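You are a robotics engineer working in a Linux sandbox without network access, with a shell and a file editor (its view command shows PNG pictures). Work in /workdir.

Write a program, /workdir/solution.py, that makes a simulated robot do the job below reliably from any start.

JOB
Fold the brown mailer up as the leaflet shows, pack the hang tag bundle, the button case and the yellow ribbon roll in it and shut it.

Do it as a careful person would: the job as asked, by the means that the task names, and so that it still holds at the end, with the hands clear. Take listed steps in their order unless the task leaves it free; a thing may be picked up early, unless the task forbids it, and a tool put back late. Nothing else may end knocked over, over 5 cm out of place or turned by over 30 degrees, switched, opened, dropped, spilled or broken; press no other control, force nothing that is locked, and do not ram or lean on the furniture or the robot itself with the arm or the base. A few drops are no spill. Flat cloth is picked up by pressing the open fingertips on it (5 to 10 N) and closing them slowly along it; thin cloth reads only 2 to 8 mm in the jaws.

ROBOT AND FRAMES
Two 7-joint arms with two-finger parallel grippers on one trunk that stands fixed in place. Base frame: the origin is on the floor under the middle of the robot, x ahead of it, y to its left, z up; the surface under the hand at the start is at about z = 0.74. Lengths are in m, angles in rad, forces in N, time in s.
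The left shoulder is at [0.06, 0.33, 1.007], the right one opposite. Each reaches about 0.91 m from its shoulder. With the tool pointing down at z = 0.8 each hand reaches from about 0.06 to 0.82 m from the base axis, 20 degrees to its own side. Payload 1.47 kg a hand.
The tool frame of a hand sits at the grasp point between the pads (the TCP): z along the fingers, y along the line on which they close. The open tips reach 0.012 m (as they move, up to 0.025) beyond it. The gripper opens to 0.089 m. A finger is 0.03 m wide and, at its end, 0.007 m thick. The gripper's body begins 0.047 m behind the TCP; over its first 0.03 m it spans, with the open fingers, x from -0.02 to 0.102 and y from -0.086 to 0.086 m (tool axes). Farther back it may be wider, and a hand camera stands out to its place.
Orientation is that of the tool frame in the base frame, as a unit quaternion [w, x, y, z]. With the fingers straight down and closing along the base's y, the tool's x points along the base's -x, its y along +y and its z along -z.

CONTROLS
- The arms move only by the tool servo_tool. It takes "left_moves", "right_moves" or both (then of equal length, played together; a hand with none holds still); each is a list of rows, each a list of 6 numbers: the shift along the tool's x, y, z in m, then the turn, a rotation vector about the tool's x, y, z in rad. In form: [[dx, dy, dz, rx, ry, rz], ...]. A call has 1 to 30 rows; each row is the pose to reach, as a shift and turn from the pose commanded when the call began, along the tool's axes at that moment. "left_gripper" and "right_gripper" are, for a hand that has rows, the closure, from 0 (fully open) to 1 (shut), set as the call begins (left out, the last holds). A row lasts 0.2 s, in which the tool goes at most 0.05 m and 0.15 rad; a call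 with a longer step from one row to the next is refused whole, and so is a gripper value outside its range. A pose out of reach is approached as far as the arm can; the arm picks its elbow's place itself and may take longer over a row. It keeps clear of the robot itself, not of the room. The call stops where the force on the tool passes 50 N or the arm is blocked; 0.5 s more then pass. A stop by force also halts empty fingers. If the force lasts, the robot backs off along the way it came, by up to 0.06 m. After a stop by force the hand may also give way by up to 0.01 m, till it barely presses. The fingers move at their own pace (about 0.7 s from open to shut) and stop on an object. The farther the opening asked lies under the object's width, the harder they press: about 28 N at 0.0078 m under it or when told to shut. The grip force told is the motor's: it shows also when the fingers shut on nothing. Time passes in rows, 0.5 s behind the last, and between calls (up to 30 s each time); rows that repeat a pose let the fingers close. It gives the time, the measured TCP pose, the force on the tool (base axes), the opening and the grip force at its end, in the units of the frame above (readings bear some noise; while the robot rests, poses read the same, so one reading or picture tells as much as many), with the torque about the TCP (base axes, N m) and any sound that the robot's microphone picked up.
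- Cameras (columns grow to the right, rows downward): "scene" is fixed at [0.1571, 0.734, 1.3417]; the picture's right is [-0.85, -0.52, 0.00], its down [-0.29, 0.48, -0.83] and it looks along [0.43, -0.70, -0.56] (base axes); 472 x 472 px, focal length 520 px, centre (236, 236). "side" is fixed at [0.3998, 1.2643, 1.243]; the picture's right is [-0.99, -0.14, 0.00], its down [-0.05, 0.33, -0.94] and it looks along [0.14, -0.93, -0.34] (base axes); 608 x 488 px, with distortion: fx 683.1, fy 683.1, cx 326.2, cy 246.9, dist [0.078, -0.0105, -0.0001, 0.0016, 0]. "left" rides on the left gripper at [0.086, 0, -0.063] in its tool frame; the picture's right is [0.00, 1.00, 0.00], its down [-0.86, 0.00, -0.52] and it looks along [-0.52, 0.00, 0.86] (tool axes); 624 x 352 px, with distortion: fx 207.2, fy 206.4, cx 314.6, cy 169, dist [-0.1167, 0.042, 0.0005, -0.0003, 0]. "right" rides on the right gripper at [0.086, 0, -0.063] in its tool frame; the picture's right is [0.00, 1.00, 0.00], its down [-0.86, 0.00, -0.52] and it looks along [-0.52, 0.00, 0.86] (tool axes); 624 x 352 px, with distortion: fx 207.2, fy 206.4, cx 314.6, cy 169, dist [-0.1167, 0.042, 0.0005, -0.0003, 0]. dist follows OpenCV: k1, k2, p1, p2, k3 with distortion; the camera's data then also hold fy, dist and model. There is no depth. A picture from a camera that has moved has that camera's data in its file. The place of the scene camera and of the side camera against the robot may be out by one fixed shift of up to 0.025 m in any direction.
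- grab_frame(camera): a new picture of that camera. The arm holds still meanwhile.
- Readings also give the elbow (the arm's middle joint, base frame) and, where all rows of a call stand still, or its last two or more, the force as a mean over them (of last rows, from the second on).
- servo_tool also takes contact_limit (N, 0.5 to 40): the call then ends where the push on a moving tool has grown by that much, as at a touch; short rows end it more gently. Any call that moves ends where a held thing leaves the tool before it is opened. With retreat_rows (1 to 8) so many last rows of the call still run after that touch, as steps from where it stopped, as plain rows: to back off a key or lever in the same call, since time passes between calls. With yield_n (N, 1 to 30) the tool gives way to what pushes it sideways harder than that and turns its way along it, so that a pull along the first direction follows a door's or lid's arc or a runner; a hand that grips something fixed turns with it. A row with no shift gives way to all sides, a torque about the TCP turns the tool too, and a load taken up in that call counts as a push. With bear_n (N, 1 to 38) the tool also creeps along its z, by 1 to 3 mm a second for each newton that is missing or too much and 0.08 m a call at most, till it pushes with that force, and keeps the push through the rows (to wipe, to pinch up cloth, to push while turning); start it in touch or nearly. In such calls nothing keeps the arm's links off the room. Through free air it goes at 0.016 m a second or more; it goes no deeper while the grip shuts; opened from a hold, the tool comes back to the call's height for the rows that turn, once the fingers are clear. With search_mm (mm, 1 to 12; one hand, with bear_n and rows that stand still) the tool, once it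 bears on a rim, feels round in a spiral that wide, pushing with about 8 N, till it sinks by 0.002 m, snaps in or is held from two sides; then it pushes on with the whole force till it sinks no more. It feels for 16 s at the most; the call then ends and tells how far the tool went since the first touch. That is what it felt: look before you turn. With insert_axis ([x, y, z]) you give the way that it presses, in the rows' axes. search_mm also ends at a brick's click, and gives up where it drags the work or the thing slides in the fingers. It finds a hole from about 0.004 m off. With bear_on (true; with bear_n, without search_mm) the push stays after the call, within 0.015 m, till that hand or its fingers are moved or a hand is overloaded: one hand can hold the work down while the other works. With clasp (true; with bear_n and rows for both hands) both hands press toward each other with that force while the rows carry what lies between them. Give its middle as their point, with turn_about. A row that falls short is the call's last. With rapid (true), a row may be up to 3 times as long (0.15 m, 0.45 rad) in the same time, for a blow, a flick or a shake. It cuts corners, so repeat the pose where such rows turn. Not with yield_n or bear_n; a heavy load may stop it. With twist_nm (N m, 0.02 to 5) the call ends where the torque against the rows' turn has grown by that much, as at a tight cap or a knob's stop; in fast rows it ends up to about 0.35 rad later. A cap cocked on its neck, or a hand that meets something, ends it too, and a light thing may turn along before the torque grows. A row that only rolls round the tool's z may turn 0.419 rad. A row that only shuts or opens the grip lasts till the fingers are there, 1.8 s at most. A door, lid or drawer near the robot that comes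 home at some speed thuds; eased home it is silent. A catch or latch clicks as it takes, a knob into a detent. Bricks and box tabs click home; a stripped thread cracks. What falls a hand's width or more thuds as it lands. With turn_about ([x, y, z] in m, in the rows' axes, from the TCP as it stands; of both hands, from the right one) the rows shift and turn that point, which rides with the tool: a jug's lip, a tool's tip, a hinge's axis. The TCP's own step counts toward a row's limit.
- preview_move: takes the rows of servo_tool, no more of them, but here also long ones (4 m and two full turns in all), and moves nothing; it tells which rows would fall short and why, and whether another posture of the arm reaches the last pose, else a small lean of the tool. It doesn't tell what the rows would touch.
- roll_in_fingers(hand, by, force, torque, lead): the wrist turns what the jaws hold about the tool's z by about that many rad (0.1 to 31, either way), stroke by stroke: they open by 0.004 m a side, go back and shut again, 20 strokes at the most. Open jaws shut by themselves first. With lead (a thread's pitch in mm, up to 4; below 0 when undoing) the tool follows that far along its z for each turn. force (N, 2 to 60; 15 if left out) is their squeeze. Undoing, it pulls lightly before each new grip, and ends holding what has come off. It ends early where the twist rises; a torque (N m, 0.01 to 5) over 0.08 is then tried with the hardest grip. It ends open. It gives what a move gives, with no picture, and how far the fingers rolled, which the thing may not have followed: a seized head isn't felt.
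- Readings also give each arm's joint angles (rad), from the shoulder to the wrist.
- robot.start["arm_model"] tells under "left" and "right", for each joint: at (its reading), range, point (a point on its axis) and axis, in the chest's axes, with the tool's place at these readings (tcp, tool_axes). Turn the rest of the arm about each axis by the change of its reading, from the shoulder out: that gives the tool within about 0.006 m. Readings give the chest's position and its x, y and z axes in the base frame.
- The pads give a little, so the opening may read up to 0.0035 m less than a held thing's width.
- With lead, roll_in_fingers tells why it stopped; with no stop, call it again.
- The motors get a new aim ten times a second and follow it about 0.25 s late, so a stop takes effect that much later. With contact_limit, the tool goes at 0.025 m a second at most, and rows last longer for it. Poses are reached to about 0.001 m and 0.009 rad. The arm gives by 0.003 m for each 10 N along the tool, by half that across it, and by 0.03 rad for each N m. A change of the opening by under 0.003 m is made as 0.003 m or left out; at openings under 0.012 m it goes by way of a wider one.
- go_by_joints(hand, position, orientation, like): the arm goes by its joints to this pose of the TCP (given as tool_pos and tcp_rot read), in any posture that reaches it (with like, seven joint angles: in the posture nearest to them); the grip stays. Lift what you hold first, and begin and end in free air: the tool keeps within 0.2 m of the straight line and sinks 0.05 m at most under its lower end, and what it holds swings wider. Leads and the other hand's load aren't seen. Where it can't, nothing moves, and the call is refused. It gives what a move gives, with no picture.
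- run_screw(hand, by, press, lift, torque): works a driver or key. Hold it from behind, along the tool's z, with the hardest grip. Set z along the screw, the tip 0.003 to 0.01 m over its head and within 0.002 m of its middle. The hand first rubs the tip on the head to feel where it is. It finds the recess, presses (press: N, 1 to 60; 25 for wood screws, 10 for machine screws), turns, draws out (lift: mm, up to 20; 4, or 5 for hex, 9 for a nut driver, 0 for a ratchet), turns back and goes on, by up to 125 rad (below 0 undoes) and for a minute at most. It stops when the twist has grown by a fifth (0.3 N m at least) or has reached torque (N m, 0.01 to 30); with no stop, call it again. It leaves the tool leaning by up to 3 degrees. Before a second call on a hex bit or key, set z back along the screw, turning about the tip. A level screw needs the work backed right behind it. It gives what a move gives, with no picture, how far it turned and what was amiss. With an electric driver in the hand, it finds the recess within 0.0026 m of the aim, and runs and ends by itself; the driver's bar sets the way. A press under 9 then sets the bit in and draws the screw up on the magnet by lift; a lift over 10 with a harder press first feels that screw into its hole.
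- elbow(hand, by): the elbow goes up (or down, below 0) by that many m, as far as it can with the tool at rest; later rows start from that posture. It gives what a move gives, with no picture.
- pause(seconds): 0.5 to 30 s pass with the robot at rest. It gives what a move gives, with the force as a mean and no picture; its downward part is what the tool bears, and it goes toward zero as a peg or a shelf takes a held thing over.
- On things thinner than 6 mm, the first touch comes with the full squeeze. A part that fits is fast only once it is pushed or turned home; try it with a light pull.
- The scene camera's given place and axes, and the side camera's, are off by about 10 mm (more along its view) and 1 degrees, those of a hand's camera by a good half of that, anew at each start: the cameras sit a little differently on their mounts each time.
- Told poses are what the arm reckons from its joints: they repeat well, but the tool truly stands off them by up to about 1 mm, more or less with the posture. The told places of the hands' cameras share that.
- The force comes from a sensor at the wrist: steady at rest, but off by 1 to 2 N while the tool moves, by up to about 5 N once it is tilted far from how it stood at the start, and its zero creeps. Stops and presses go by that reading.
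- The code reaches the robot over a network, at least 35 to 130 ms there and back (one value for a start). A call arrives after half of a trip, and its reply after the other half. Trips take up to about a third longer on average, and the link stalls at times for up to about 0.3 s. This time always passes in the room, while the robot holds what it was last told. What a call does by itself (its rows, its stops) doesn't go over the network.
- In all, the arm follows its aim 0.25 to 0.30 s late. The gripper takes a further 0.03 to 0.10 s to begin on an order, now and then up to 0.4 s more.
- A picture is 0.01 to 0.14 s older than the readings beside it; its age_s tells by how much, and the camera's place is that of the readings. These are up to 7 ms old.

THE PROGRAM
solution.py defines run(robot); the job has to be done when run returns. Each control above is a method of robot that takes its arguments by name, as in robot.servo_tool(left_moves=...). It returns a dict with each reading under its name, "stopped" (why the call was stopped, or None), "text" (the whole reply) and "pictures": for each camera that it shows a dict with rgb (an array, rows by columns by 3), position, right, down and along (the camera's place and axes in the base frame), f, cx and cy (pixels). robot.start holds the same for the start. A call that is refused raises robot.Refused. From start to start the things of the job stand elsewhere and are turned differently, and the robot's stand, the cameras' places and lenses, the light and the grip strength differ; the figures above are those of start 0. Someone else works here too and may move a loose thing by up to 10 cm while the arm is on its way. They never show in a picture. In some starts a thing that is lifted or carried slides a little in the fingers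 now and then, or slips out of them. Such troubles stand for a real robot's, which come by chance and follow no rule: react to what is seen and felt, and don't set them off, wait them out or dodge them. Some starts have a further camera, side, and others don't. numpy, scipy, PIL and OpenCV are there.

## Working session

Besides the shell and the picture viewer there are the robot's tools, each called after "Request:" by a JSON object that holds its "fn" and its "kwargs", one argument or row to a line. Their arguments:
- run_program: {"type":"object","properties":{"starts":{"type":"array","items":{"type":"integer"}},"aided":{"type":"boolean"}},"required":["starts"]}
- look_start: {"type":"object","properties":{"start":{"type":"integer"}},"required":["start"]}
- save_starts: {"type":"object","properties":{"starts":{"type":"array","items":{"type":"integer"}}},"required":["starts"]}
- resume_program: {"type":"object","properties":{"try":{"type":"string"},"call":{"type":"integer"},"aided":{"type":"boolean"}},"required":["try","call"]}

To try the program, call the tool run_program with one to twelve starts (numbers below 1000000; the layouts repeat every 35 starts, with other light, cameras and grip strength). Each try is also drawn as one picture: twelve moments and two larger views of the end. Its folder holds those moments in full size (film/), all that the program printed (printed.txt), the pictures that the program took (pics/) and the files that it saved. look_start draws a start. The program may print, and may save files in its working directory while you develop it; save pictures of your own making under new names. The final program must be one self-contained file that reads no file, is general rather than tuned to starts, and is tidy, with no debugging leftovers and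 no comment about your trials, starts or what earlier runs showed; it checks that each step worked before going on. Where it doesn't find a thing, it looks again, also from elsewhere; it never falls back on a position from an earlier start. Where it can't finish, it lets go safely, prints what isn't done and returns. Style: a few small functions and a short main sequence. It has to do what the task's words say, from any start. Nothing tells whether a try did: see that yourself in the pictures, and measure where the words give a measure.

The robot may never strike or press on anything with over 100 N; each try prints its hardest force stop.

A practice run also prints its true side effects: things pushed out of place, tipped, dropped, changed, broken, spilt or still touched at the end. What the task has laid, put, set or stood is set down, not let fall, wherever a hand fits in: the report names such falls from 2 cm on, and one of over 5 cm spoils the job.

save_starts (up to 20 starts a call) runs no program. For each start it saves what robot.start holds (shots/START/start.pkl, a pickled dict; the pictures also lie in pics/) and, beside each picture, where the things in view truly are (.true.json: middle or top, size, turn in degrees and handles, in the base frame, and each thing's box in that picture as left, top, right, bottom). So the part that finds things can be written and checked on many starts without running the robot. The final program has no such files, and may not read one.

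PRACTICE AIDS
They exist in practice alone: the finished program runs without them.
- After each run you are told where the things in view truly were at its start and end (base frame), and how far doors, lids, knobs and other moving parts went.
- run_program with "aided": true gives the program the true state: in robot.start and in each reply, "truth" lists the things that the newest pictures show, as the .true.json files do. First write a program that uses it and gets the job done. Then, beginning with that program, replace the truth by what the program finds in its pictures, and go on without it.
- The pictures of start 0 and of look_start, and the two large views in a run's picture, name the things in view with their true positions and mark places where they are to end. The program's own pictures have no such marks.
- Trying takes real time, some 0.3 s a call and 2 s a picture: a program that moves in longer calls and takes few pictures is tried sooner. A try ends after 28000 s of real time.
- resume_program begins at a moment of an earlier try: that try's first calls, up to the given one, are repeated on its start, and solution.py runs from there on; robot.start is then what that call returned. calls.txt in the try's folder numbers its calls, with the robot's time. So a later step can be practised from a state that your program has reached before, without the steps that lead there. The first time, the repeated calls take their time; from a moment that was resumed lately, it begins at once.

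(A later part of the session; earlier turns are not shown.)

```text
truly, at the start (base frame, m): brown mailer middle [0.547, 0.14, 0.741], turned 163.0 degrees; hang tag bundle middle [0.343, -0.192, 0.748], turned -73.0 degrees; brown mailer inside top [0.546, 0.136, 0.743], turned 163.0 degrees; button case middle [0.548, 0.436, 0.748], turned -148.0 degrees; yellow ribbon roll middle [0.562, -0.33, 0.748], turned 95.0 degrees; brown mailer tuck flap middle [0.469, -0.113, 0.741], turned to -0.0 degrees (shut 90.0, open 0.0); brown mailer lid middle [0.494, -0.031, 0.741], turned to -0.0 degrees (shut 90.0, open 0.0); brown mailer right lid wing middle [0.393, -0.001, 0.741], turned to 0.0 degrees (shut 90.0, open 0.0); brown mailer left lid wing middle [0.594, -0.063, 0.741], turned to 0.0 degrees (shut 90.0, open 0.0); brown mailer right inner wall middle [0.362, 0.197, 0.741], turned to 0.0 degrees (shut 90.0, open 0.0); brown mailer right wall top middle [0.395, 0.187, 0.741], turned to 0.0 degrees (shut 90.0, open 0.0); brown mailer right front ear middle [0.463, 0.26, 0.741], turned to -0.0 degrees (shut 90.0, open 0.0); brown mailer right outer wall middle [0.428, 0.177, 0.741], turned to -0.0 degrees (shut 90.0, open 0.0); brown mailer back wall middle [0.52, 0.053, 0.741], turned to -0.0 degrees (shut 90.0, open 0.0); brown mailer right back ear middle [0.41, 0.089, 0.741], turned to 0.0 degrees (shut 90.0, open 0.0); brown mailer left back ear middle [0.632, 0.02, 0.741], turned to 0.0 degrees (shut 90.0, open 0.0)
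truly, at the end (base frame, m): brown mailer middle [0.509, 0.026, 0.741], turned -90.0 degrees; hang tag bundle middle [0.513, 0.026, 0.767], turned 0.0 degrees; brown mailer inside top [0.513, 0.026, 0.743], turned -90.0 degrees; button case middle [0.513, 0.025, 0.751], turned -1.0 degrees; yellow ribbon roll middle [0.51, 0.026, 0.784], turned 168.0 degrees; brown mailer right wall top middle [0.509, -0.064, 0.805], turned to 88.9 degrees (shut 90.0, open 0.0); brown mailer left wall top middle [0.51, 0.116, 0.804], turned to 93.7 degrees (shut 90.0, open 0.0); brown mailer left lid wing middle [0.51, 0.108, 0.78], turned to 89.0 degrees (shut 90.0, open 0.0); brown mailer right lid wing middle [0.509, -0.056, 0.78], turned to 89.0 degrees (shut 90.0, open 0.0); brown mailer lid middle [0.51, 0.026, 0.803], turned to 90.3 degrees (shut 90.0, open 0.0); brown mailer left outer wall middle [0.51, 0.12, 0.773], turned to 89.6 degrees (shut 90.0, open 0.0); brown mailer right outer wall middle [0.509, -0.068, 0.773], turned to 89.6 degrees (shut 90.0, open 0.0); brown mailer right inner wall middle [0.509, -0.06, 0.774], turned to 90.5 degrees (shut 90.0, open 0.0); brown mailer left inner wall middle [0.51, 0.112, 0.773], turned to 85.7 degrees (shut 90.0, open 0.0); brown mailer left front ear middle [0.477, 0.116, 0.772], turned to 89.5 degrees (shut 90.0, open 0.0); brown mailer right front ear middle [0.476, -0.064, 0.772], turned to 89.5 degrees (shut 90.0, open 0.0)
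truly, parts that move: brown mailer tuck flap turns from 90 (shut) to 0 (open) degrees: -0 at the start, -0.5 to 114.1 on the way, 89.3 at the end; brown mailer lid turns from 90 (shut) to 0 (open) degrees: -0 at the start, -12.8 to 90.3 on the way, 90.3 at the end; brown mailer right lid wing turns from 90 (shut) to 0 (open) degrees: 0 at the start, -0.4 to 94.7 on the way, 89 at the end; brown mailer left lid wing turns from 90 (shut) to 0 (open) degrees: 0 at the start, -0.3 to 94.1 on the way, 89 at the end; brown mailer right inner wall turns from 90 (shut) to 0 (open) degrees: 0 at the start, 0 to 109.8 on the way, 90.5 at the end; brown mailer right wall top turns from 90 (shut) to 0 (open) degrees: 0 at the start, -0.6 to 93.9 on the way, 88.9 at the end; brown mailer right front ear turns from 90 (shut) to 0 (open) degrees: -0 at the start, -4.8 to 147.6 on the way, 89.5 at the end; brown mailer right outer wall turns from 90 (shut) to 0 (open) degrees: -0 at the start, -0 to 90.4 on the way, 89.6 at the end
  survey (547,139,163) err[ 0.2 -0.6]-0.3 
  edge 265.53267892243025 [ -0.9   1.5 -12.5  -0.1   0.5  -0.3] [ 0.3 -5.5 -3.9 -0.4 -0.1 -0.4] but[543.1 432.5]32 han[ 341.  -186.8]107 yel[ 559.5 -327.5]135
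  look (547,140,163) o0.97 err[ 0.1 -0.4]-0.3 
  look (377,37,249) o0.97 err[-1.2 -0.5]0.1 
  look (337,50,294) o0.98 err[-0.2 -0.4]-0.1 
  look (341,50,294) o0.98 err[-0.7  0. ]-0.0 F50/51
  look (342,46,289) o0.98 err[-0.6 -0.4]0.3 B43/43
  look (344,46,289) o0.98 err[-1.  -0.4]0.3 
  look (345,45,289) o0.96 err[-0.3 -1.1]0.3 lid12/9 B78/80
  look (499,25,-90) o0.96 err[-0.7 -0.5]-0.1 
  look (502,26,-89) o0.97 err[-0.9 -0.1]-0.1 eRB90/86 eRF91/87
  look (506,26,-90) o0.97 err[-0.6 -0.1]-0.1 eLB93/87 eLF91/89
  look (510,28,-91) o0.94 err[-1.  -0.5]-0.5 Rt90/90 Ro90/90 Ri90/90 eLB93/86
  look (510,28,-90) o0.96 err[-0.1 -0. ]-0.3 lid1/-2 eLB93/86
  look (510,27,-91) o0.94 err[-0.9 -0.7]0.1 Lt91/93 Lo91/90 Li90/86
  look (510,27,-91) o0.92 err[-1.4 -0.9]0.1 Li90/86
  look (510,27,-91) o0.82 err[-1.  -0.9]0.1 Li90/86
  look (510,27,-90) o0.89 err[-1.1 -0.9]0.2 Li90/86
  look (510,27,-90) o0.90 err[-1. -1.]0.1 Li90/86
  look (510,27,-90) o0.90 err[-0.4 -0.8]-0.2 tuck63/67 lid2/1
  look (510,26,-90) o0.94 err[-0.5 -0.5]-0.1 wR83/88 wL86/88 lid50/50 Li90/86
  look (509,26,-90) o0.91 err[-0.2 -0.2]-0.0 wR83/89 lid89/90 Li90/86
The mailer is folded, packed and shut.

start 7: the program ran to its end; ended at 1085 s after 494 calls; force stops 0; side effects: none; picture: runs/057_start7/film.png
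truly, at the start (base frame, m): brown mailer middle [0.428, -0.006, 0.741], turned -125.0 degrees; hang tag bundle middle [0.42, -0.389, 0.748], turned -70.0 degrees; brown mailer inside top [0.431, -0.009, 0.743], turned -125.0 degrees; button case middle [0.52, 0.343, 0.748], turned 16.0 degrees; yellow ribbon roll middle [0.433, -0.28, 0.748], turned 171.0 degrees; brown mailer right lid wing middle [0.514, -0.196, 0.741], turned to 0.0 degrees (shut 90.0, open 0.0); brown mailer right back ear middle [0.434, -0.153, 0.741], turned to 0.0 degrees (shut 90.0, open 0.0); brown mailer lid middle [0.574, -0.11, 0.741], turned to -0.0 degrees (shut 90.0, open 0.0); brown mailer tuck flap middle [0.644, -0.159, 0.741], turned to -0.0 degrees (shut 90.0, open 0.0); brown mailer back wall middle [0.502, -0.059, 0.741], turned to -0.0 degrees (shut 90.0, open 0.0); brown mailer right wall top middle [0.336, -0.137, 0.741], turned to 0.0 degrees (shut 90.0, open 0.0); brown mailer right outer wall middle [0.356, -0.109, 0.741], turned to -0.0 degrees (shut 90.0, open 0.0); brown mailer right inner wall middle [0.316, -0.165, 0.741], turned to 0.0 degrees (shut 90.0, open 0.0); brown mailer left front ear middle [0.421, 0.14, 0.741], turned to -0.0 degrees (shut 90.0, open 0.0); brown mailer left outer wall middle [0.499, 0.096, 0.741], turned to -0.0 degrees (shut 90.0, open 0.0); brown mailer left wall top middle [0.52, 0.124, 0.741], turned to 0.0 degrees (shut 90.0, open 0.0)
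truly, at the end (base frame, m): brown mailer middle [0.509, 0.026, 0.741], turned -86.0 degrees; brown mailer inside top [0.513, 0.027, 0.743], turned -86.0 degrees; button case middle [0.511, 0.027, 0.751], turned -175.0 degrees; yellow ribbon roll middle [0.506, 0.027, 0.784], turned -98.0 degrees; brown mailer right wall top middle [0.516, -0.064, 0.804], turned to 90.7 degrees (shut 90.0, open 0.0); brown mailer left wall top middle [0.502, 0.116, 0.804], turned to 94.9 degrees (shut 90.0, open 0.0); brown mailer right lid wing middle [0.516, -0.056, 0.779], turned to 89.0 degrees (shut 90.0, open 0.0); brown mailer left lid wing middle [0.503, 0.109, 0.779], turned to 88.0 degrees (shut 90.0, open 0.0); brown mailer lid middle [0.509, 0.026, 0.803], turned to 90.6 degrees (shut 90.0, open 0.0); brown mailer right outer wall middle [0.516, -0.067, 0.773], turned to 89.6 degrees (shut 90.0, open 0.0); brown mailer left outer wall middle [0.502, 0.12, 0.773], turned to 89.6 degrees (shut 90.0, open 0.0); brown mailer right inner wall middle [0.516, -0.06, 0.773], turned to 88.6 degrees (shut 90.0, open 0.0); brown mailer left inner wall middle [0.503, 0.113, 0.773], turned to 85.5 degrees (shut 90.0, open 0.0); brown mailer right front ear middle [0.483, -0.066, 0.772], turned to 89.5 degrees (shut 90.0, open 0.0); brown mailer left back ear middle [0.534, 0.119, 0.771], turned to 89.5 degrees (shut 90.0, open 0.0); brown mailer left front ear middle [0.469, 0.114, 0.772], turned to 89.5 degrees (shut 90.0, open 0.0)
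truly, parts that move: brown mailer right lid wing turns from 90 (shut) to 0 (open) degrees: 0 at the start, -0.6 to 93.4 on the way, 89 at the end; brown mailer right back ear turns from 90 (shut) to 0 (open) degrees: 0 at the start, -4.1 to 147.8 on the way, 89.5 at the end; brown mailer lid turns from 90 (shut) to 0 (open) degrees: -0 at the start, -13 to 90.6 on the way, 90.6 at the end; brown mailer tuck flap turns from 90 (shut) to 0 (open) degrees: -0 at the start, -0 to 114.3 on the way, 89 at the end; brown mailer back wall turns from 90 (shut) to 0 (open) degrees: -0 at the start, -0.6 to 91.3 on the way, 91.2 at the end; brown mailer right wall top turns from 90 (shut) to 0 (open) degrees: 0 at the start, -0.7 to 93.8 on the way, 90.7 at the end; brown mailer right outer wall turns from 90 (shut) to 0 (open) degrees: -0 at the start, -0 to 90.4 on the way, 89.6 at the end; brown mailer right inner wall turns from 90 (shut) to 0 (open) degrees: 0 at the start, 0 to 109.5 on the way, 88.6 at the end
  survey (428,-7,235) err[ 0.3 -1.5]-0.4 
  edge 266.0378331553562 [  1.8  -2.6 -11.9  -0.4  -0.2   0.3] [ 4.4 -4.5  6.7  0.1 -0.4  0.4] but[518.2 340.3]16 han[ 417.2 -385.5]111 yel[ 432.5 -272. ]180
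  look (428,-8,235) o0.98 err[ 0.1 -1.7]-0.4 
  look (339,49,294) o0.98 err[0.3 0.1]-0.2 
  look (345,50,294) o0.98 err[ 0.7 -0.3]-0.5 F51/52
  look (339,39,290) o0.98 err[ 1.  -0.5]-0.0 B41/41
  look (340,39,290) o0.98 err[ 0.4 -0.7]-0.0 
  look (340,39,290) o0.97 err[ 0.1 -0.8]0.1 lid12/9 B78/80
  look (501,25,-90) o0.97 err[ 0.2 -1.4]-0.1 
  look (505,24,-90) o0.97 err[ 0.8 -1.7]-0.5 eRB93/87 eRF90/86
  look (509,24,-91) o0.97 err[-0.  -0.7]-0.3 eLF87/88 eLB92/88 eRB93/87 eRF91/86
  #258 TROUBLE the right wall did not click home
  look (503,29,-85) o0.96 err[ 0.9 -0.9]-0.5 eLB93/88 eRF90/86 eRB93/87 B79/80 Rt-2/-0
  look (506,30,-85) o0.95 err[ 0.4 -0.1]-0.7 Rt91/91 Ro89/90 eLB93/88 Ri90/88
  look (508,28,-85) o0.96 err[ 0.6 -0.6]-0.1 lid1/-1 eLB93/88
  look (508,28,-85) o0.95 err[ 0.3 -1.2]0.2 Lt90/94 Lo91/90 Li90/86
  look (508,28,-85) o0.93 err[ 0.1 -0.6]0.1 Li90/86
  look (509,28,-85) o0.83 err[ 0.5 -0.7]0.2 Li90/86
  look (508,28,-85) o0.90 err[ 0.2 -0.8]0.2 Li90/86
  look (508,28,-85) o0.90 err[ 0.5 -0.9]0.1 Li90/86
  look (509,29,-85) o0.91 err[-0.1 -0.4]-0.1 tuck62/67 lid3/0 Li90/86
  look (510,26,-86) o0.93 err[ 0.1 -0.7]-0.4 wL81/88 wR84/88 lid50/50 Lt90/95 Li90/85
  look (509,25,-86) o0.91 err[ 0.4 -0.7]-0.4 Lt90/95 wR84/89 wL81/88 lid83/91 Li90/86
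The mailer is folded, packed and shut.

start 8: the program ran to its end; ended at 1000 s after 452 calls; force stops 0; side effects: none; picture: runs/057_start8/film.png
truly, at the start (base frame, m): brown mailer middle [0.445, 0.094, 0.741], turned -72.0 degrees; hang tag bundle middle [0.573, -0.177, 0.748], turned 56.0 degrees; brown mailer inside top [0.449, 0.095, 0.743], turned -72.0 degrees; button case middle [0.484, 0.356, 0.748], turned 85.0 degrees; yellow ribbon roll middle [0.41, -0.174, 0.748], turned -130.0 degrees; brown mailer left outer wall middle [0.406, 0.213, 0.741], turned to -0.0 degrees (shut 90.0, open 0.0); brown mailer left wall top middle [0.396, 0.246, 0.741], turned to 0.0 degrees (shut 90.0, open 0.0); brown mailer left inner wall middle [0.385, 0.278, 0.741], turned to 0.0 degrees (shut 90.0, open 0.0); brown mailer left back ear middle [0.494, 0.232, 0.741], turned to 0.0 degrees (shut 90.0, open 0.0); brown mailer right inner wall middle [0.505, -0.091, 0.741], turned to 0.0 degrees (shut 90.0, open 0.0); brown mailer left front ear middle [0.324, 0.177, 0.741], turned to -0.0 degrees (shut 90.0, open 0.0); brown mailer right wall top middle [0.495, -0.058, 0.741], turned to 0.0 degrees (shut 90.0, open 0.0); brown mailer right front ear middle [0.397, -0.044, 0.741], turned to -0.0 degrees (shut 90.0, open 0.0); brown mailer right outer wall middle [0.484, -0.025, 0.741], turned to -0.0 degrees (shut 90.0, open 0.0); brown mailer back wall middle [0.531, 0.122, 0.741], turned to -0.0 degrees (shut 90.0, open 0.0); brown mailer front wall middle [0.359, 0.066, 0.741], turned to 0.0 degrees (shut 90.0, open 0.0)
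truly, at the end (base frame, m): brown mailer middle [0.519, 0.024, 0.741], turned -90.0 degrees; hang tag bundle middle [0.51, 0.024, 0.767], turned 180.0 degrees; brown mailer inside top [0.523, 0.024, 0.743], turned -90.0 degrees; button case middle [0.522, 0.024, 0.751], turned 0.0 degrees; yellow ribbon roll middle [0.515, 0.023, 0.784], turned -45.0 degrees; brown mailer left wall top middle [0.52, 0.114, 0.804], turned to 93.7 degrees (shut 90.0, open 0.0); brown mailer right wall top middle [0.518, -0.066, 0.804], turned to 91.0 degrees (shut 90.0, open 0.0); brown mailer left lid wing middle [0.52, 0.106, 0.78], turned to 89.0 degrees (shut 90.0, open 0.0); brown mailer right lid wing middle [0.519, -0.059, 0.78], turned to 89.0 degrees (shut 90.0, open 0.0); brown mailer lid middle [0.519, 0.024, 0.803], turned to 90.0 degrees (shut 90.0, open 0.0); brown mailer left outer wall middle [0.52, 0.117, 0.773], turned to 89.6 degrees (shut 90.0, open 0.0); brown mailer right outer wall middle [0.518, -0.07, 0.773], turned to 89.6 degrees (shut 90.0, open 0.0); brown mailer left inner wall middle [0.52, 0.11, 0.773], turned to 85.7 degrees (shut 90.0, open 0.0); brown mailer right inner wall middle [0.518, -0.063, 0.773], turned to 88.4 degrees (shut 90.0, open 0.0); brown mailer left front ear middle [0.487, 0.114, 0.772], turned to 89.5 degrees (shut 90.0, open 0.0); brown mailer right front ear middle [0.485, -0.066, 0.772], turned to 89.5 degrees (shut 90.0, open 0.0)
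truly, parts that move: brown mailer left outer wall turns from 90 (shut) to 0 (open) degrees: -0 at the start, -0.2 to 90.4 on the way, 89.6 at the end; brown mailer left wall top turns from 90 (shut) to 0 (open) degrees: 0 at the start, -0.4 to 99.5 on the way, 93.7 at the end; brown mailer left inner wall turns from 90 (shut) to 0 (open) degrees: 0 at the start, 0 to 107.8 on the way, 85.7 at the end; brown mailer left back ear turns from 90 (shut) to 0 (open) degrees: 0 at the start, -1.2 to 148.3 on the way, 89.5 at the end; brown mailer right inner wall turns from 90 (shut) to 0 (open) degrees: 0 at the start, 0 to 109.9 on the way, 88.4 at the end; brown mailer left front ear turns from 90 (shut) to 0 (open) degrees: -0 at the start, -6.8 to 145.7 on the way, 89.5 at the end; brown mailer right wall top turns from 90 (shut) to 0 (open) degrees: 0 at the start, -0.6 to 94.2 on the way, 91 at the end; brown mailer right front ear turns from 90 (shut) to 0 (open) degrees: -0 at the start, -6.8 to 144.7 on the way, 89.5 at the end
  survey (446,93,288) err[ 0.8 -0.7]0.0 
  edge 315.67751016258535 [ 2.6  0.4 -0.   0.  -0.4 -0. ] [ 4.8 -1.6  5.9  0.1  0.1  0.1] but[482.5 351.9]85 han[ 569.4 -179.8]57 yel[ 410.2 -174.5]180
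  look (446,93,288) o0.97 err[ 0.8 -0.5]-0.0 
  look (393,52,294) o0.98 err[ 0.6 -0.4]-0.1 
  look (398,52,294) o0.98 err[ 0.7 -0.5]-0.2 F48/50
  look (400,47,289) o0.98 err[ 0.6 -0.1]0.2 B43/43
  look (401,47,289) o0.98 err[ 0.4 -0.4]0.2 F82/82
  look (402,46,289) o0.96 err[ 0.9 -0.7]0.1 lid10/9 B79/80
  look (501,24,-90) o0.96 err[ 0.9 -0.8]0.1 
  look (503,24,-89) o0.97 err[ 0.9 -0.8]-0.1 eRB91/86 eRF92/85
  look (506,24,-90) o0.97 err[ 0.7 -0.7]-0.1 eLF90/85 eLB93/87 eRF92/85 eRB91/86
  look (512,25,-90) o0.95 err[-0.4 -0.5]-0.1 Rt91/92 Ro89/90 Ri90/87 eLF89/84 eLB93/86
  look (512,24,-90) o0.95 err[-0.4 -0.8]-0.2 lid0/-2 eLB93/86 eLF89/84
  look (512,24,-91) o0.95 err[ 0.1 -0.7]-0.2 Lt90/93 Lo91/90 Li90/86
  look (512,24,-91) o0.93 err[ 0.2 -0.9]-0.3 
  look (512,24,-91) o0.82 err[-0.1 -0.8]-0.3 
  look (512,24,-90) o0.89 err[ 0.4 -1. ]-0.2 
  look (513,24,-91) o0.89 err[ 0.6 -1. ]-0.2 
  look (514,24,-91) o0.90 err[ 0.5 -1. ]-0.0 tuck63/67 lid3/1
  look (519,23,-91) o0.94 err[-0.4 -1.4]0.0 wR82/88 wL85/88 lid45/45 Li90/86
  look (519,23,-91) o0.91 err[-0.  -1.3]0.1 wL85/89 wR82/89 lid88/90 Li90/86
The mailer is folded, packed and shut.

start 10: the program ran to its end; ended at 994 s after 424 calls; force stops 0; side effects: none; picture: runs/057_start10/film.png
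truly, at the start (base frame, m): brown mailer middle [0.486, 0.106, 0.741], turned -145.0 degrees; hang tag bundle middle [0.392, -0.208, 0.748], turned 58.0 degrees; brown mailer inside top [0.488, 0.103, 0.743], turned -145.0 degrees; button case middle [0.629, 0.381, 0.748], turned 16.0 degrees; yellow ribbon roll middle [0.579, -0.248, 0.748], turned -105.0 degrees; brown mailer left front ear middle [0.529, 0.246, 0.741], turned to -0.0 degrees (shut 90.0, open 0.0); brown mailer right lid wing middle [0.504, -0.102, 0.741], turned to 0.0 degrees (shut 90.0, open 0.0); brown mailer left wall top middle [0.616, 0.199, 0.741], turned to 0.0 degrees (shut 90.0, open 0.0); brown mailer left inner wall middle [0.644, 0.218, 0.741], turned to 0.0 degrees (shut 90.0, open 0.0); brown mailer left outer wall middle [0.588, 0.178, 0.741], turned to -0.0 degrees (shut 90.0, open 0.0); brown mailer front wall middle [0.434, 0.18, 0.741], turned to 0.0 degrees (shut 90.0, open 0.0); brown mailer right back ear middle [0.442, -0.034, 0.741], turned to 0.0 degrees (shut 90.0, open 0.0); brown mailer tuck flap middle [0.639, -0.11, 0.741], turned to -0.0 degrees (shut 90.0, open 0.0); brown mailer lid middle [0.589, -0.04, 0.741], turned to -0.0 degrees (shut 90.0, open 0.0); brown mailer left back ear middle [0.632, 0.101, 0.741], turned to 0.0 degrees (shut 90.0, open 0.0); brown mailer back wall middle [0.538, 0.032, 0.741], turned to -0.0 degrees (shut 90.0, open 0.0)
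truly, at the end (base frame, m): brown mailer middle [0.524, 0.029, 0.741], turned -88.0 degrees; hang tag bundle middle [0.516, 0.03, 0.767], turned -178.0 degrees; brown mailer inside top [0.528, 0.029, 0.743], turned -88.0 degrees; button case middle [0.528, 0.029, 0.751], turned -179.0 degrees; yellow ribbon roll middle [0.521, 0.029, 0.784], turned -27.0 degrees; brown mailer right wall top middle [0.528, -0.062, 0.805], turned to 88.0 degrees (shut 90.0, open 0.0); brown mailer left wall top middle [0.52, 0.119, 0.804], turned to 94.9 degrees (shut 90.0, open 0.0); brown mailer left lid wing middle [0.521, 0.111, 0.78], turned to 88.0 degrees (shut 90.0, open 0.0); brown mailer right lid wing middle [0.528, -0.054, 0.78], turned to 89.0 degrees (shut 90.0, open 0.0); brown mailer lid middle [0.524, 0.029, 0.803], turned to 90.3 degrees (shut 90.0, open 0.0); brown mailer left outer wall middle [0.52, 0.122, 0.773], turned to 89.6 degrees (shut 90.0, open 0.0); brown mailer right outer wall middle [0.528, -0.065, 0.773], turned to 89.6 degrees (shut 90.0, open 0.0); brown mailer right inner wall middle [0.528, -0.058, 0.774], turned to 91.3 degrees (shut 90.0, open 0.0); brown mailer left inner wall middle [0.52, 0.115, 0.773], turned to 85.4 degrees (shut 90.0, open 0.0); brown mailer right front ear middle [0.495, -0.063, 0.772], turned to 89.5 degrees (shut 90.0, open 0.0); brown mailer left back ear middle [0.552, 0.12, 0.771], turned to 89.5 degrees (shut 90.0, open 0.0)
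truly, parts that move: brown mailer left front ear turns from 90 (shut) to 0 (open) degrees: -0 at the start, -6.5 to 156.1 on the way, 89.5 at the end; brown mailer right lid wing turns from 90 (shut) to 0 (open) degrees: 0 at the start, 0 to 93.3 on the way, 89 at the end; brown mailer left wall top turns from 90 (shut) to 0 (open) degrees: 0 at the start, -0.4 to 99.5 on the way, 94.9 at the end; brown mailer left inner wall turns from 90 (shut) to 0 (open) degrees: 0 at the start, 0 to 108.3 on the way, 85.4 at the end; brown mailer left outer wall turns from 90 (shut) to 0 (open) degrees: -0 at the start, -0.2 to 90.4 on the way, 89.6 at the end; brown mailer front wall turns from 90 (shut) to 0 (open) degrees: 0 at the start, 0 to 138 on the way, 89.2 at the end; brown mailer right back ear turns from 90 (shut) to 0 (open) degrees: 0 at the start, -3.6 to 148.6 on the way, 89.5 at the end; brown mailer tuck flap turns from 90 (shut) to 0 (open) degrees: -0 at the start, -0.5 to 114.2 on the way, 89.4 at the end
  survey (487,106,215) err[ 0.9 -0.2]0.0 
  edge 315.78524197484035 [ 1.6  2.1 -9.5  0.3  0.4  0.2] [-7.  -1.2  6.8 -0.4  0.2  0. ] but[629.3 379. ]14 han[ 389.7 -212.3]58 yel[ 577.5 -249.5]180
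  look (487,106,215) o0.98 err[ 0.7 -0.2]-0.0 
  look (392,53,295) o0.98 err[1.6 0.5]-0.3 
  look (397,53,294) o0.98 err[1.1 0.3]-0.2 F49/51
  look (400,48,289) o0.98 err[0.8 0.5]0.2 B43/43
  look (402,48,289) o0.98 err[0.8 0.3]0.2 F82/82
  look (402,47,289) o0.97 err[ 1.5 -0.6]0.1 lid9/9 B80/80
  look (501,26,-90) o0.97 err[ 1.5 -0. ]-0.1 
  look (504,27,-89) o0.97 err[ 0.4 -0.5]0.1 eRF90/87 eRB93/87
  look (512,26,-91) o0.97 err[ 1.3 -0. ]-0.2 eLF85/92 eLB89/88 eRB93/87
  look (516,29,-90) o0.96 err[ 1.2 -0. ]0.0 Rt90/88 Ro90/90 Ri90/91 eLF85/91
  look (517,27,-90) o0.96 err[ 0.8 -0.6]0.2 lid0/-2 eLF85/91
  look (518,28,-90) o0.94 err[1.6 0.1]-0.2 Lt91/93 Lo84/90 Li90/86
  look (518,28,-90) o0.94 err[1.8 0.1]-0.2 Lo85/90
  look (517,28,-90) o0.83 err[ 1.3 -0.3]-0.1 
  look (518,28,-90) o0.90 err[1.6 0.2]-0.2 
  look (518,28,-90) o0.90 err[1.6 0.4]-0.2 Lo86/90
  look (518,28,-90) o0.91 err[ 0.8 -0.2]-0.2 tuck63/67 lid3/0 Lo85/90
  look (524,28,-88) o0.94 err[0.1 0.1]-0.3 wL85/88 wR85/88 lid47/48 Li90/85
  look (525,28,-88) o0.93 err[ 0.6 -1. ]-0.3 lid89/90 Li90/85
The mailer is folded, packed and shut.

start 11: the program ran to its end; ended at 1098 s after 492 calls; force stops 0; side effects: none; picture: runs/057_start11/film.png
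truly, at the start (base frame, m): brown mailer middle [0.678, -0.028, 0.741], turned 133.0 degrees; hang tag bundle middle [0.54, -0.347, 0.748], turned 138.0 degrees; brown mailer inside top [0.675, -0.03, 0.743], turned 133.0 degrees; button case middle [0.753, 0.299, 0.748], turned 35.0 degrees; yellow ribbon roll middle [0.656, -0.355, 0.748], turned -6.0 degrees; brown mailer right inner wall middle [0.545, 0.115, 0.741], turned to 0.0 degrees (shut 90.0, open 0.0); brown mailer right wall top middle [0.569, 0.089, 0.741], turned to 0.0 degrees (shut 90.0, open 0.0); brown mailer right back ear middle [0.533, -0.003, 0.741], turned to 0.0 degrees (shut 90.0, open 0.0); brown mailer right outer wall middle [0.592, 0.064, 0.741], turned to -0.0 degrees (shut 90.0, open 0.0); brown mailer tuck flap middle [0.484, -0.208, 0.741], turned to -0.0 degrees (shut 90.0, open 0.0); brown mailer right lid wing middle [0.474, -0.073, 0.741], turned to 0.0 degrees (shut 90.0, open 0.0); brown mailer lid middle [0.546, -0.15, 0.741], turned to -0.0 degrees (shut 90.0, open 0.0); brown mailer right front ear middle [0.664, 0.118, 0.741], turned to -0.0 degrees (shut 90.0, open 0.0); brown mailer left lid wing middle [0.617, -0.227, 0.741], turned to 0.0 degrees (shut 90.0, open 0.0); brown mailer back wall middle [0.611, -0.089, 0.741], turned to -0.0 degrees (shut 90.0, open 0.0); brown mailer front wall middle [0.744, 0.034, 0.741], turned to 0.0 degrees (shut 90.0, open 0.0)
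truly, at the end (base frame, m): brown mailer middle [0.5, 0.027, 0.741], turned -84.0 degrees; hang tag bundle middle [0.503, 0.026, 0.767], turned 8.0 degrees; brown mailer inside top [0.504, 0.028, 0.743], turned -84.0 degrees; button case middle [0.506, 0.028, 0.751], turned -171.0 degrees; yellow ribbon roll middle [0.498, 0.025, 0.784], turned 86.0 degrees; brown mailer right wall top middle [0.511, -0.062, 0.805], turned to 86.7 degrees (shut 90.0, open 0.0); brown mailer left wall top middle [0.49, 0.117, 0.804], turned to 94.9 degrees (shut 90.0, open 0.0); brown mailer right lid wing middle [0.51, -0.055, 0.779], turned to 88.9 degrees (shut 90.0, open 0.0); brown mailer left lid wing middle [0.492, 0.11, 0.779], turned to 88.0 degrees (shut 90.0, open 0.0); brown mailer lid middle [0.501, 0.027, 0.802], turned to 91.1 degrees (shut 90.0, open 0.0); brown mailer right outer wall middle [0.511, -0.066, 0.773], turned to 89.6 degrees (shut 90.0, open 0.0); brown mailer right inner wall middle [0.51, -0.059, 0.774], turned to 92.8 degrees (shut 90.0, open 0.0); brown mailer left outer wall middle [0.49, 0.12, 0.773], turned to 89.6 degrees (shut 90.0, open 0.0); brown mailer left inner wall middle [0.491, 0.114, 0.773], turned to 85.4 degrees (shut 90.0, open 0.0); brown mailer right front ear middle [0.478, -0.066, 0.772], turned to 89.5 degrees (shut 90.0, open 0.0); brown mailer left back ear middle [0.522, 0.12, 0.771], turned to 89.5 degrees (shut 90.0, open 0.0)
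truly, parts that move: brown mailer right inner wall turns from 90 (shut) to 0 (open) degrees: 0 at the start, 0 to 110.1 on the way, 92.8 at the end; brown mailer right wall top turns from 90 (shut) to 0 (open) degrees: 0 at the start, -0.6 to 93.7 on the way, 86.7 at the end; brown mailer right back ear turns from 90 (shut) to 0 (open) degrees: 0 at the start, -3.8 to 147.8 on the way, 89.5 at the end; brown mailer right outer wall turns from 90 (shut) to 0 (open) degrees: -0 at the start, -1.5 to 90.5 on the way, 89.6 at the end; brown mailer tuck flap turns from 90 (shut) to 0 (open) degrees: -0 at the start, -0.1 to 113.6 on the way, 88.5 at the end; brown mailer right lid wing turns from 90 (shut) to 0 (open) degrees: 0 at the start, -0.4 to 92 on the way, 88.9 at the end; brown mailer lid turns from 90 (shut) to 0 (open) degrees: -0 at the start, -13.1 to 91.1 on the way, 91.1 at the end; brown mailer right front ear turns from 90 (shut) to 0 (open) degrees: -0 at the start, -4.6 to 148.3 on the way, 89.5 at the end
  survey (675,-25,134) err[-2.5  3.1]0.9 
  edge 412.302130708215 [-1.  -1.5  0.1  0.4  0.9 -1.5] [-2.1 -4.6 -6.7 -1.1  0.3 -0.4] but[734.3 298.2]36 han[ 547.7 -349.6]139 yel[ 652.9 -348.8]153
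  #47 TROUBLE the button case is not in the fingers
  look (676,-25,134) o0.98 err[-2.1  3.1]0.9 
  look (489,79,192) o0.97 err[-0.9  1.4]1.2 
  look (448,16,281) o0.98 err[-1.5  1.4]0.7 
  look (479,49,295) o0.98 err[-1.3  1.1]1.1 
  look (483,50,295) o0.98 err[-1.1  1.7]0.7 F43/49
  look (483,47,292) o0.98 err[-1.5  0.7]1.0 
  look (485,46,292) o0.98 err[-1.9  1.3]1.0 F80/81
  look (485,46,292) o0.97 err[-1.8  1.4]0.7 lid10/9 B80/80
  look (498,25,-89) o0.97 err[-1.5  0.9]1.0 
  look (501,25,-88) o0.98 err[-2.2  1.1]1.0 eRF87/88 eRB88/87
  look (503,25,-89) o0.97 err[-2.   0.9]0.8 eLB88/84 eLF94/88
  look (504,25,-88) o0.95 err[-2.6  0.2]0.9 Rt90/87 Ro90/90 Ri90/92 eLB88/84 eLF94/88
  look (503,26,-87) o0.96 err[-1.4  0.9]0.6 lid-0/-2 eLB88/84 eRF85/90 eLF94/88
  look (501,26,-87) o0.93 err[-1.1  0.7]0.9 Lt90/93 Lo85/90 Li90/86
  look (500,26,-87) o0.92 err[-1.6  0.5]0.8 Li90/86
  look (500,25,-87) o0.82 err[-1.7  0.4]0.9 Li90/86
  look (500,26,-87) o0.88 err[-1.5  0.8]0.9 Li90/86
  look (501,25,-87) o0.89 err[-1.2  0.5]1.0 Li90/86
  look (499,27,-86) o0.90 err[-1.9  0.6]0.7 tuck63/66 lid3/2
  look (500,28,-84) o0.93 err[-1.6 -0. ]1.0 wR85/88 wL83/88 lid49/49 Lt90/95 Li90/85
  look (499,28,-83) o0.91 err[-1.5  0.6]0.5 Lt90/95 wR84/89 wL83/88 lid81/91 Li90/85
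The mailer is folded, packed and shut.

start 14: the program ran to its end; ended at 955 s after 430 calls; force stops 0; side effects: none; picture: runs/057_start14/film.png
truly, at the start (base frame, m): brown mailer middle [0.408, 0.008, 0.741], turned -116.0 degrees; hang tag bundle middle [0.439, -0.361, 0.748], turned -133.0 degrees; brown mailer inside top [0.412, 0.006, 0.743], turned -116.0 degrees; button case middle [0.405, 0.381, 0.748], turned 52.0 degrees; yellow ribbon roll middle [0.617, -0.273, 0.748], turned -139.0 degrees; brown mailer right lid wing middle [0.522, -0.167, 0.741], turned to 0.0 degrees (shut 90.0, open 0.0); brown mailer left wall top middle [0.479, 0.151, 0.741], turned to 0.0 degrees (shut 90.0, open 0.0); brown mailer left outer wall middle [0.464, 0.12, 0.741], turned to -0.0 degrees (shut 90.0, open 0.0); brown mailer left front ear middle [0.38, 0.151, 0.741], turned to -0.0 degrees (shut 90.0, open 0.0); brown mailer left inner wall middle [0.495, 0.181, 0.741], turned to 0.0 degrees (shut 90.0, open 0.0); brown mailer right back ear middle [0.436, -0.136, 0.741], turned to 0.0 degrees (shut 90.0, open 0.0); brown mailer left back ear middle [0.54, 0.072, 0.741], turned to 0.0 degrees (shut 90.0, open 0.0); brown mailer tuck flap middle [0.645, -0.11, 0.741], turned to -0.0 degrees (shut 90.0, open 0.0); brown mailer front wall middle [0.327, 0.048, 0.741], turned to 0.0 degrees (shut 90.0, open 0.0); brown mailer lid middle [0.569, -0.072, 0.741], turned to -0.0 degrees (shut 90.0, open 0.0); brown mailer right inner wall middle [0.321, -0.166, 0.741], turned to 0.0 degrees (shut 90.0, open 0.0)
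truly, at the end (base frame, m): brown mailer middle [0.509, 0.026, 0.741], turned -89.0 degrees; brown mailer inside top [0.513, 0.026, 0.743], turned -89.0 degrees; button case middle [0.511, 0.027, 0.751], turned 1.0 degrees; yellow ribbon roll middle [0.507, 0.026, 0.784], turned -64.0 degrees; brown mailer right wall top middle [0.511, -0.064, 0.804], turned to 91.6 degrees (shut 90.0, open 0.0); brown mailer left wall top middle [0.508, 0.116, 0.804], turned to 94.9 degrees (shut 90.0, open 0.0); brown mailer right lid wing middle [0.511, -0.056, 0.78], turned to 89.0 degrees (shut 90.0, open 0.0); brown mailer left lid wing middle [0.508, 0.109, 0.78], turned to 88.0 degrees (shut 90.0, open 0.0); brown mailer lid middle [0.51, 0.026, 0.803], turned to 90.3 degrees (shut 90.0, open 0.0); brown mailer right outer wall middle [0.511, -0.067, 0.773], turned to 89.6 degrees (shut 90.0, open 0.0); brown mailer left outer wall middle [0.508, 0.12, 0.773], turned to 89.6 degrees (shut 90.0, open 0.0); brown mailer right inner wall middle [0.511, -0.06, 0.773], turned to 87.7 degrees (shut 90.0, open 0.0); brown mailer left inner wall middle [0.508, 0.113, 0.773], turned to 85.5 degrees (shut 90.0, open 0.0); brown mailer left front ear middle [0.475, 0.116, 0.772], turned to 89.5 degrees (shut 90.0, open 0.0); brown mailer left back ear middle [0.54, 0.117, 0.771], turned to 89.5 degrees (shut 90.0, open 0.0); brown mailer right back ear middle [0.543, -0.063, 0.771], turned to 89.5 degrees (shut 90.0, open 0.0)
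truly, parts that move: brown mailer right lid wing turns from 90 (shut) to 0 (open) degrees: 0 at the start, -0.3 to 92.4 on the way, 89 at the end; brown mailer left wall top turns from 90 (shut) to 0 (open) degrees: 0 at the start, -0.5 to 99.4 on the way, 94.9 at the end; brown mailer left outer wall turns from 90 (shut) to 0 (open) degrees: -0 at the start, -0.1 to 90.4 on the way, 89.6 at the end; brown mailer left front ear turns from 90 (shut) to 0 (open) degrees: -0 at the start, -7.3 to 147 on the way, 89.5 at the end; brown mailer left inner wall turns from 90 (shut) to 0 (open) degrees: 0 at the start, 0 to 108.1 on the way, 85.5 at the end; brown mailer right back ear turns from 90 (shut) to 0 (open) degrees: 0 at the start, -3.7 to 146.2 on the way, 89.5 at the end; brown mailer left back ear turns from 90 (shut) to 0 (open) degrees: 0 at the start, -1.2 to 146.7 on the way, 89.5 at the end; brown mailer tuck flap turns from 90 (shut) to 0 (open) degrees: -0 at the start, -0.6 to 113.9 on the way, 89.3 at the end
  survey (408,8,244) err[-0.1  0.1]0.2 
  edge 265.24244642749755 [-3.1 -1.2 -7.2  0.   0.4 -0.3] [ 4.9 -1.2 -3.6  0.1  0.6  0.1] but[402.4 379.4]52 han[ 440.1 -355. ]48 yel[ 615.5 -268.2]0
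  #15 TROUBLE the hang tag bundle is not where it was
  look (408,8,244) o0.98 err[-0.1 -0.1]0.2 
  look (337,49,294) o0.98 err[-0.2  0.3]0.2 
  look (341,49,294) o0.98 err[0.  0.4]0.1 F51/51
  look (340,41,290) o0.98 err[-0.  -0.3]0.5 B43/42
  look (341,41,290) o0.98 err[-0.6  0.6]-0.5 
  look (342,40,290) o0.97 err[-0.4  0.4]-0.4 lid11/9 B79/80
  look (500,25,-90) o0.98 err[0.1 0.2]0.1 
  look (502,25,-89) o0.98 err[0.3 0.2]0.3 eRB89/86 eRF88/86
  look (505,25,-90) o0.98 err[0.3 0.2]-0.3 eLB88/86 eLF86/86
  look (509,27,-90) o0.95 err[-0.1  0.5]0.5 Rt93/93 Ro90/90 Ri94/87
  look (509,26,-90) o0.97 err[-0.4 -0.6]0.2 lid-0/-2 Ri94/87
  look (509,26,-90) o0.94 err[-0.3  0. ]-0.3 Lt90/93 Lo84/90 Ri94/87 Li90/86
  look (508,26,-90) o0.93 err[-0.8  0.3]-0.2 Ri94/87
  look (508,26,-90) o0.83 err[-0.8  0.4]-0.1 Lo85/90 Ri94/87
  look (508,26,-90) o0.90 err[-1.1  0.1]-0.1 Ri94/87
  look (508,27,-90) o0.89 err[-1.1  0.6]-0.1 Ri94/87
  look (508,26,-90) o0.91 err[-0.1 -0.7]0.3 tuck63/67 lid3/1 Ri94/87
  look (510,26,-89) o0.94 err[-1.  -0.4]-0.2 wL84/88 wR84/88 lid47/48 Lt90/95 Ri93/87 Li90/85
  look (509,25,-89) o0.91 err[-0.2 -0.7]0.1 Lt90/95 wR84/89 wL84/88 lid85/90 Ri94/88 Li90/86
The mailer is folded, packed and shut.

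start 15: the program ran to its end; ended at 1007 s after 437 calls; force stops 0; side effects: none; picture: runs/057_start15/film.png
truly, at the start (base frame, m): brown mailer middle [0.369, 0.089, 0.741], turned -82.0 degrees; hang tag bundle middle [0.73, -0.176, 0.748], turned 133.0 degrees; brown mailer inside top [0.373, 0.09, 0.743], turned -82.0 degrees; button case middle [0.657, 0.405, 0.748], turned -66.0 degrees; yellow ribbon roll middle [0.718, -0.009, 0.748], turned 98.0 degrees; brown mailer right inner wall middle [0.397, -0.103, 0.741], turned to 0.0 degrees (shut 90.0, open 0.0); brown mailer right wall top middle [0.392, -0.069, 0.741], turned to 0.0 degrees (shut 90.0, open 0.0); brown mailer right back ear middle [0.474, -0.013, 0.741], turned to 0.0 degrees (shut 90.0, open 0.0); brown mailer right outer wall middle [0.387, -0.034, 0.741], turned to -0.0 degrees (shut 90.0, open 0.0); brown mailer left inner wall middle [0.341, 0.281, 0.741], turned to 0.0 degrees (shut 90.0, open 0.0); brown mailer left back ear middle [0.441, 0.217, 0.741], turned to 0.0 degrees (shut 90.0, open 0.0); brown mailer left wall top middle [0.346, 0.248, 0.741], turned to 0.0 degrees (shut 90.0, open 0.0); brown mailer left outer wall middle [0.351, 0.213, 0.741], turned to -0.0 degrees (shut 90.0, open 0.0); brown mailer right lid wing middle [0.563, 0.011, 0.741], turned to 0.0 degrees (shut 90.0, open 0.0); brown mailer left lid wing middle [0.532, 0.22, 0.741], turned to 0.0 degrees (shut 90.0, open 0.0); brown mailer right front ear middle [0.298, -0.039, 0.741], turned to -0.0 degrees (shut 90.0, open 0.0)
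truly, at the end (base frame, m): brown mailer middle [0.508, 0.022, 0.741], turned -91.0 degrees; hang tag bundle middle [0.502, 0.02, 0.767], turned 180.0 degrees; brown mailer inside top [0.512, 0.022, 0.743], turned -91.0 degrees; button case middle [0.516, 0.02, 0.751], turned -180.0 degrees; yellow ribbon roll middle [0.508, 0.021, 0.784], turned 161.0 degrees; brown mailer left wall top middle [0.51, 0.112, 0.804], turned to 94.8 degrees (shut 90.0, open 0.0); brown mailer right wall top middle [0.506, -0.068, 0.804], turned to 91.8 degrees (shut 90.0, open 0.0); brown mailer left lid wing middle [0.51, 0.105, 0.78], turned to 88.0 degrees (shut 90.0, open 0.0); brown mailer right lid wing middle [0.506, -0.06, 0.78], turned to 89.0 degrees (shut 90.0, open 0.0); brown mailer lid middle [0.508, 0.022, 0.803], turned to 90.2 degrees (shut 90.0, open 0.0); brown mailer left outer wall middle [0.51, 0.115, 0.773], turned to 89.6 degrees (shut 90.0, open 0.0); brown mailer right outer wall middle [0.506, -0.072, 0.773], turned to 89.6 degrees (shut 90.0, open 0.0); brown mailer left inner wall middle [0.51, 0.109, 0.773], turned to 85.4 degrees (shut 90.0, open 0.0); brown mailer right inner wall middle [0.506, -0.064, 0.773], turned to 87.6 degrees (shut 90.0, open 0.0); brown mailer left front ear middle [0.477, 0.113, 0.772], turned to 89.5 degrees (shut 90.0, open 0.0); brown mailer right front ear middle [0.473, -0.067, 0.772], turned to 89.5 degrees (shut 90.0, open 0.0)
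truly, parts that move: brown mailer right inner wall turns from 90 (shut) to 0 (open) degrees: 0 at the start, 0 to 102.1 on the way, 87.6 at the end; brown mailer right wall top turns from 90 (shut) to 0 (open) degrees: 0 at the start, -0.6 to 94.3 on the way, 91.8 at the end; brown mailer right back ear turns from 90 (shut) to 0 (open) degrees: 0 at the start, -3.9 to 144.7 on the way, 89.5 at the end; brown mailer right outer wall turns from 90 (shut) to 0 (open) degrees: -0 at the start, -0 to 90.4 on the way, 89.6 at the end; brown mailer left inner wall turns from 90 (shut) to 0 (open) degrees: 0 at the start, 0 to 108 on the way, 85.4 at the end; brown mailer left back ear turns from 90 (shut) to 0 (open) degrees: 0 at the start, -1.1 to 148.6 on the way, 89.5 at the end; brown mailer left wall top turns from 90 (shut) to 0 (open) degrees: 0 at the start, -0.5 to 99.4 on the way, 94.8 at the end; brown mailer left outer wall turns from 90 (shut) to 0 (open) degrees: -0 at the start, -0.4 to 90.4 on the way, 89.6 at the end
  survey (368,88,278) err[-0.7 -0.8]-0.1 
  edge 265.2483760422621 [-3.1  1.9  9.5 -0.2 -0.7  0.3] [ 2.3 -0.6 -0.2 -0.8  0.3  0.4] but[654. 402.]122 han[ 731.9 -183.9]133 yel[715.2 -12.5]45
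  #49 TROUBLE the yellow ribbon roll is not where it was
  look (368,88,278) o0.98 err[-0.6 -0.9]-0.1 
  look (337,48,294) o0.98 err[-0.7 -1.2]-0.0 
  look (341,48,294) o0.98 err[-0.8 -1. ]-0.0 F50/51
  look (336,40,290) o0.98 err[-0.2 -0.9]-0.5 B41/41
  look (337,40,290) o0.98 err[-1. -1.]-0.6 
  look (337,40,290) o0.97 err[-0.8 -0.8]-0.5 lid13/9 B78/80
  look (500,24,-90) o0.97 err[-0.8 -1.2]-0.1 
  look (502,24,-90) o0.97 err[-0.9 -1.3]-0.2 eRB87/85 eRF90/85
  look (507,23,-91) o0.97 err[-0.8 -1.6]-0.2 eLF89/89 eLB94/87 eRF90/85
  look (509,23,-91) o0.95 err[-1.3 -1. ]0.2 Rt90/93 Ro90/90 Ri90/87 eLB94/87
  look (508,23,-91) o0.96 err[-0.7 -1.3]-0.1 lid0/-2 eLB94/87
  look (507,22,-92) o0.95 err[-0.4 -1.3]-0.3 Lt90/93 Lo85/90 Li90/86 eRB85/90
  look (507,22,-92) o0.93 err[-0.3 -0.8]-0.3 eRB85/90
  look (506,22,-91) o0.83 err[-0.6 -1.2]-0.2 
  look (506,22,-91) o0.90 err[-0.7 -1.4]-0.3 
  look (507,22,-92) o0.89 err[-0.3 -1.3]-0.4 
  look (506,21,-92) o0.89 err[-1.1 -1.8]-0.2 tuck64/66 lid3/2 eRB85/90
  look (507,20,-92) o0.93 err[-0.7 -1.7]-0.1 wL84/88 wR83/88 lid48/48 Lt90/95 Li90/85
  look (507,20,-91) o0.91 err[-1.2 -1.7]-0.2 Lt90/95 wR83/89 lid86/90 Li90/85
The mailer is folded, packed and shut.

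start 16: the program ran to its end; ended at 936 s after 419 calls; force stops 0; side effects: none; picture: runs/057_start16/film.png
truly, at the start (base frame, m): brown mailer middle [0.549, -0.023, 0.741], turned -74.0 degrees; hang tag bundle middle [0.757, -0.37, 0.748], turned -51.0 degrees; brown mailer inside top [0.553, -0.022, 0.743], turned -74.0 degrees; button case middle [0.704, 0.373, 0.748], turned -82.0 degrees; yellow ribbon roll middle [0.533, -0.42, 0.748], turned 37.0 degrees; brown mailer left front ear middle [0.43, 0.063, 0.741], turned to -0.0 degrees (shut 90.0, open 0.0); brown mailer left wall top middle [0.504, 0.13, 0.741], turned to 0.0 degrees (shut 90.0, open 0.0); brown mailer left outer wall middle [0.513, 0.097, 0.741], turned to -0.0 degrees (shut 90.0, open 0.0); brown mailer left inner wall middle [0.494, 0.163, 0.741], turned to 0.0 degrees (shut 90.0, open 0.0); brown mailer right front ear middle [0.496, -0.16, 0.741], turned to -0.0 degrees (shut 90.0, open 0.0); brown mailer right inner wall middle [0.604, -0.209, 0.741], turned to 0.0 degrees (shut 90.0, open 0.0); brown mailer right wall top middle [0.594, -0.177, 0.741], turned to 0.0 degrees (shut 90.0, open 0.0); brown mailer left back ear middle [0.601, 0.113, 0.741], turned to 0.0 degrees (shut 90.0, open 0.0); brown mailer front wall middle [0.462, -0.049, 0.741], turned to 0.0 degrees (shut 90.0, open 0.0); brown mailer right outer wall middle [0.584, -0.143, 0.741], turned to -0.0 degrees (shut 90.0, open 0.0); brown mailer back wall middle [0.636, 0.003, 0.741], turned to -0.0 degrees (shut 90.0, open 0.0)
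truly, at the end (base frame, m): brown mailer middle [0.508, 0.028, 0.741], turned -85.0 degrees; hang tag bundle middle [0.51, 0.027, 0.767], turned 4.0 degrees; brown mailer inside top [0.512, 0.029, 0.743], turned -85.0 degrees; button case middle [0.513, 0.028, 0.751], turned -174.0 degrees; yellow ribbon roll middle [0.505, 0.027, 0.784], turned 129.0 degrees; brown mailer right wall top middle [0.516, -0.062, 0.804], turned to 90.8 degrees (shut 90.0, open 0.0); brown mailer left wall top middle [0.501, 0.118, 0.804], turned to 94.9 degrees (shut 90.0, open 0.0); brown mailer right lid wing middle [0.515, -0.054, 0.779], turned to 89.0 degrees (shut 90.0, open 0.0); brown mailer left lid wing middle [0.502, 0.111, 0.779], turned to 88.0 degrees (shut 90.0, open 0.0); brown mailer lid middle [0.508, 0.028, 0.802], turned to 91.0 degrees (shut 90.0, open 0.0); brown mailer right outer wall middle [0.516, -0.065, 0.773], turned to 89.6 degrees (shut 90.0, open 0.0); brown mailer left outer wall middle [0.501, 0.121, 0.773], turned to 89.6 degrees (shut 90.0, open 0.0); brown mailer right inner wall middle [0.515, -0.058, 0.773], turned to 88.6 degrees (shut 90.0, open 0.0); brown mailer left inner wall middle [0.501, 0.115, 0.773], turned to 85.5 degrees (shut 90.0, open 0.0); brown mailer right front ear middle [0.483, -0.064, 0.772], turned to 89.5 degrees (shut 90.0, open 0.0); brown mailer left back ear middle [0.533, 0.121, 0.771], turned to 89.5 degrees (shut 90.0, open 0.0)
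truly, parts that move: brown mailer left front ear turns from 90 (shut) to 0 (open) degrees: -0 at the start, -4.9 to 148 on the way, 89.5 at the end; brown mailer left wall top turns from 90 (shut) to 0 (open) degrees: 0 at the start, -0.5 to 99.4 on the way, 94.9 at the end; brown mailer left outer wall turns from 90 (shut) to 0 (open) degrees: -0 at the start, -0.3 to 90.4 on the way, 89.6 at the end; brown mailer left inner wall turns from 90 (shut) to 0 (open) degrees: 0 at the start, 0 to 109.7 on the way, 85.5 at the end; brown mailer right front ear turns from 90 (shut) to 0 (open) degrees: -0 at the start, -4.9 to 145.4 on the way, 89.5 at the end; brown mailer right inner wall turns from 90 (shut) to 0 (open) degrees: 0 at the start, 0 to 105.9 on the way, 88.6 at the end; brown mailer right wall top turns from 90 (shut) to 0 (open) degrees: 0 at the start, -0.5 to 94.5 on the way, 90.8 at the end; brown mailer left back ear turns from 90 (shut) to 0 (open) degrees: 0 at the start, -1.3 to 146.5 on the way, 89.5 at the end
  survey (549,-23,287) err[0.4 0.3]0.7 
  edge 364.55581031752234 [-3.1  1.5  9.5 -0.2  0.  -0.3] [-4.7  1.8  3.  -0.5  0.3  0.1] but[690.9 372. ]98 - yel[ 534.4 -418.4]153
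  look (549,-23,287) o0.97 err[0.4 0.2]0.6 
  look (438,48,296) o0.98 err[0.7 0.4]0.6 
  look (443,49,296) o0.98 err[0.7 0.4]0.7 F47/50
  look (439,40,292) o0.98 err[-0.1  0.1]0.6 F39/39
  look (441,40,292) o0.98 err[-0.1  1.1]0.5 F79/81
  look (441,40,292) o0.97 err[0.3 1.3]0.9 lid9/9 B80/80
  look (500,26,-89) o0.96 err[-0.1  0.7]0.9 
  look (502,26,-89) o0.97 err[-0.2  0.6]0.5 eRB89/87 eRF87/85
  look (505,25,-89) o0.97 err[-0.4  0.3]0.5 eLB90/86 eLF93/88
  look (507,27,-88) o0.95 err[-0.4  0.1]0.6 Rt90/92 Ro90/90 Ri90/88 eLB90/86 eLF93/87
  look (506,27,-88) o0.96 err[0.  0.3]0.1 lid-1/-2 eLB90/86 eLF92/87
  look (505,28,-88) o0.95 err[ 0.3 -0. ]0.3 Lt90/93 Lo90/90 Li90/86
  look (505,28,-88) o0.93 err[ 0.1 -0.1]0.2 
  look (505,28,-87) o0.82 err[-0.   0.3]0.5 
  look (505,28,-88) o0.89 err[0.4 0.2]0.3 
  look (505,28,-87) o0.89 err[0.2 0.3]0.5 
  look (505,28,-87) o0.90 err[-0.1 -0.8]0.4 tuck62/66 lid4/1
  look (508,28,-85) o0.93 err[-0.6 -0.1]0.3 wR83/88 wL85/88 lid45/46 Lt90/95 Li90/86
  look (508,28,-85) o0.91 err[-0.2 -0.4]0.4 Lt90/95 wR83/89 lid87/91 Li90/86
The mailer is folded, packed and shut.
```

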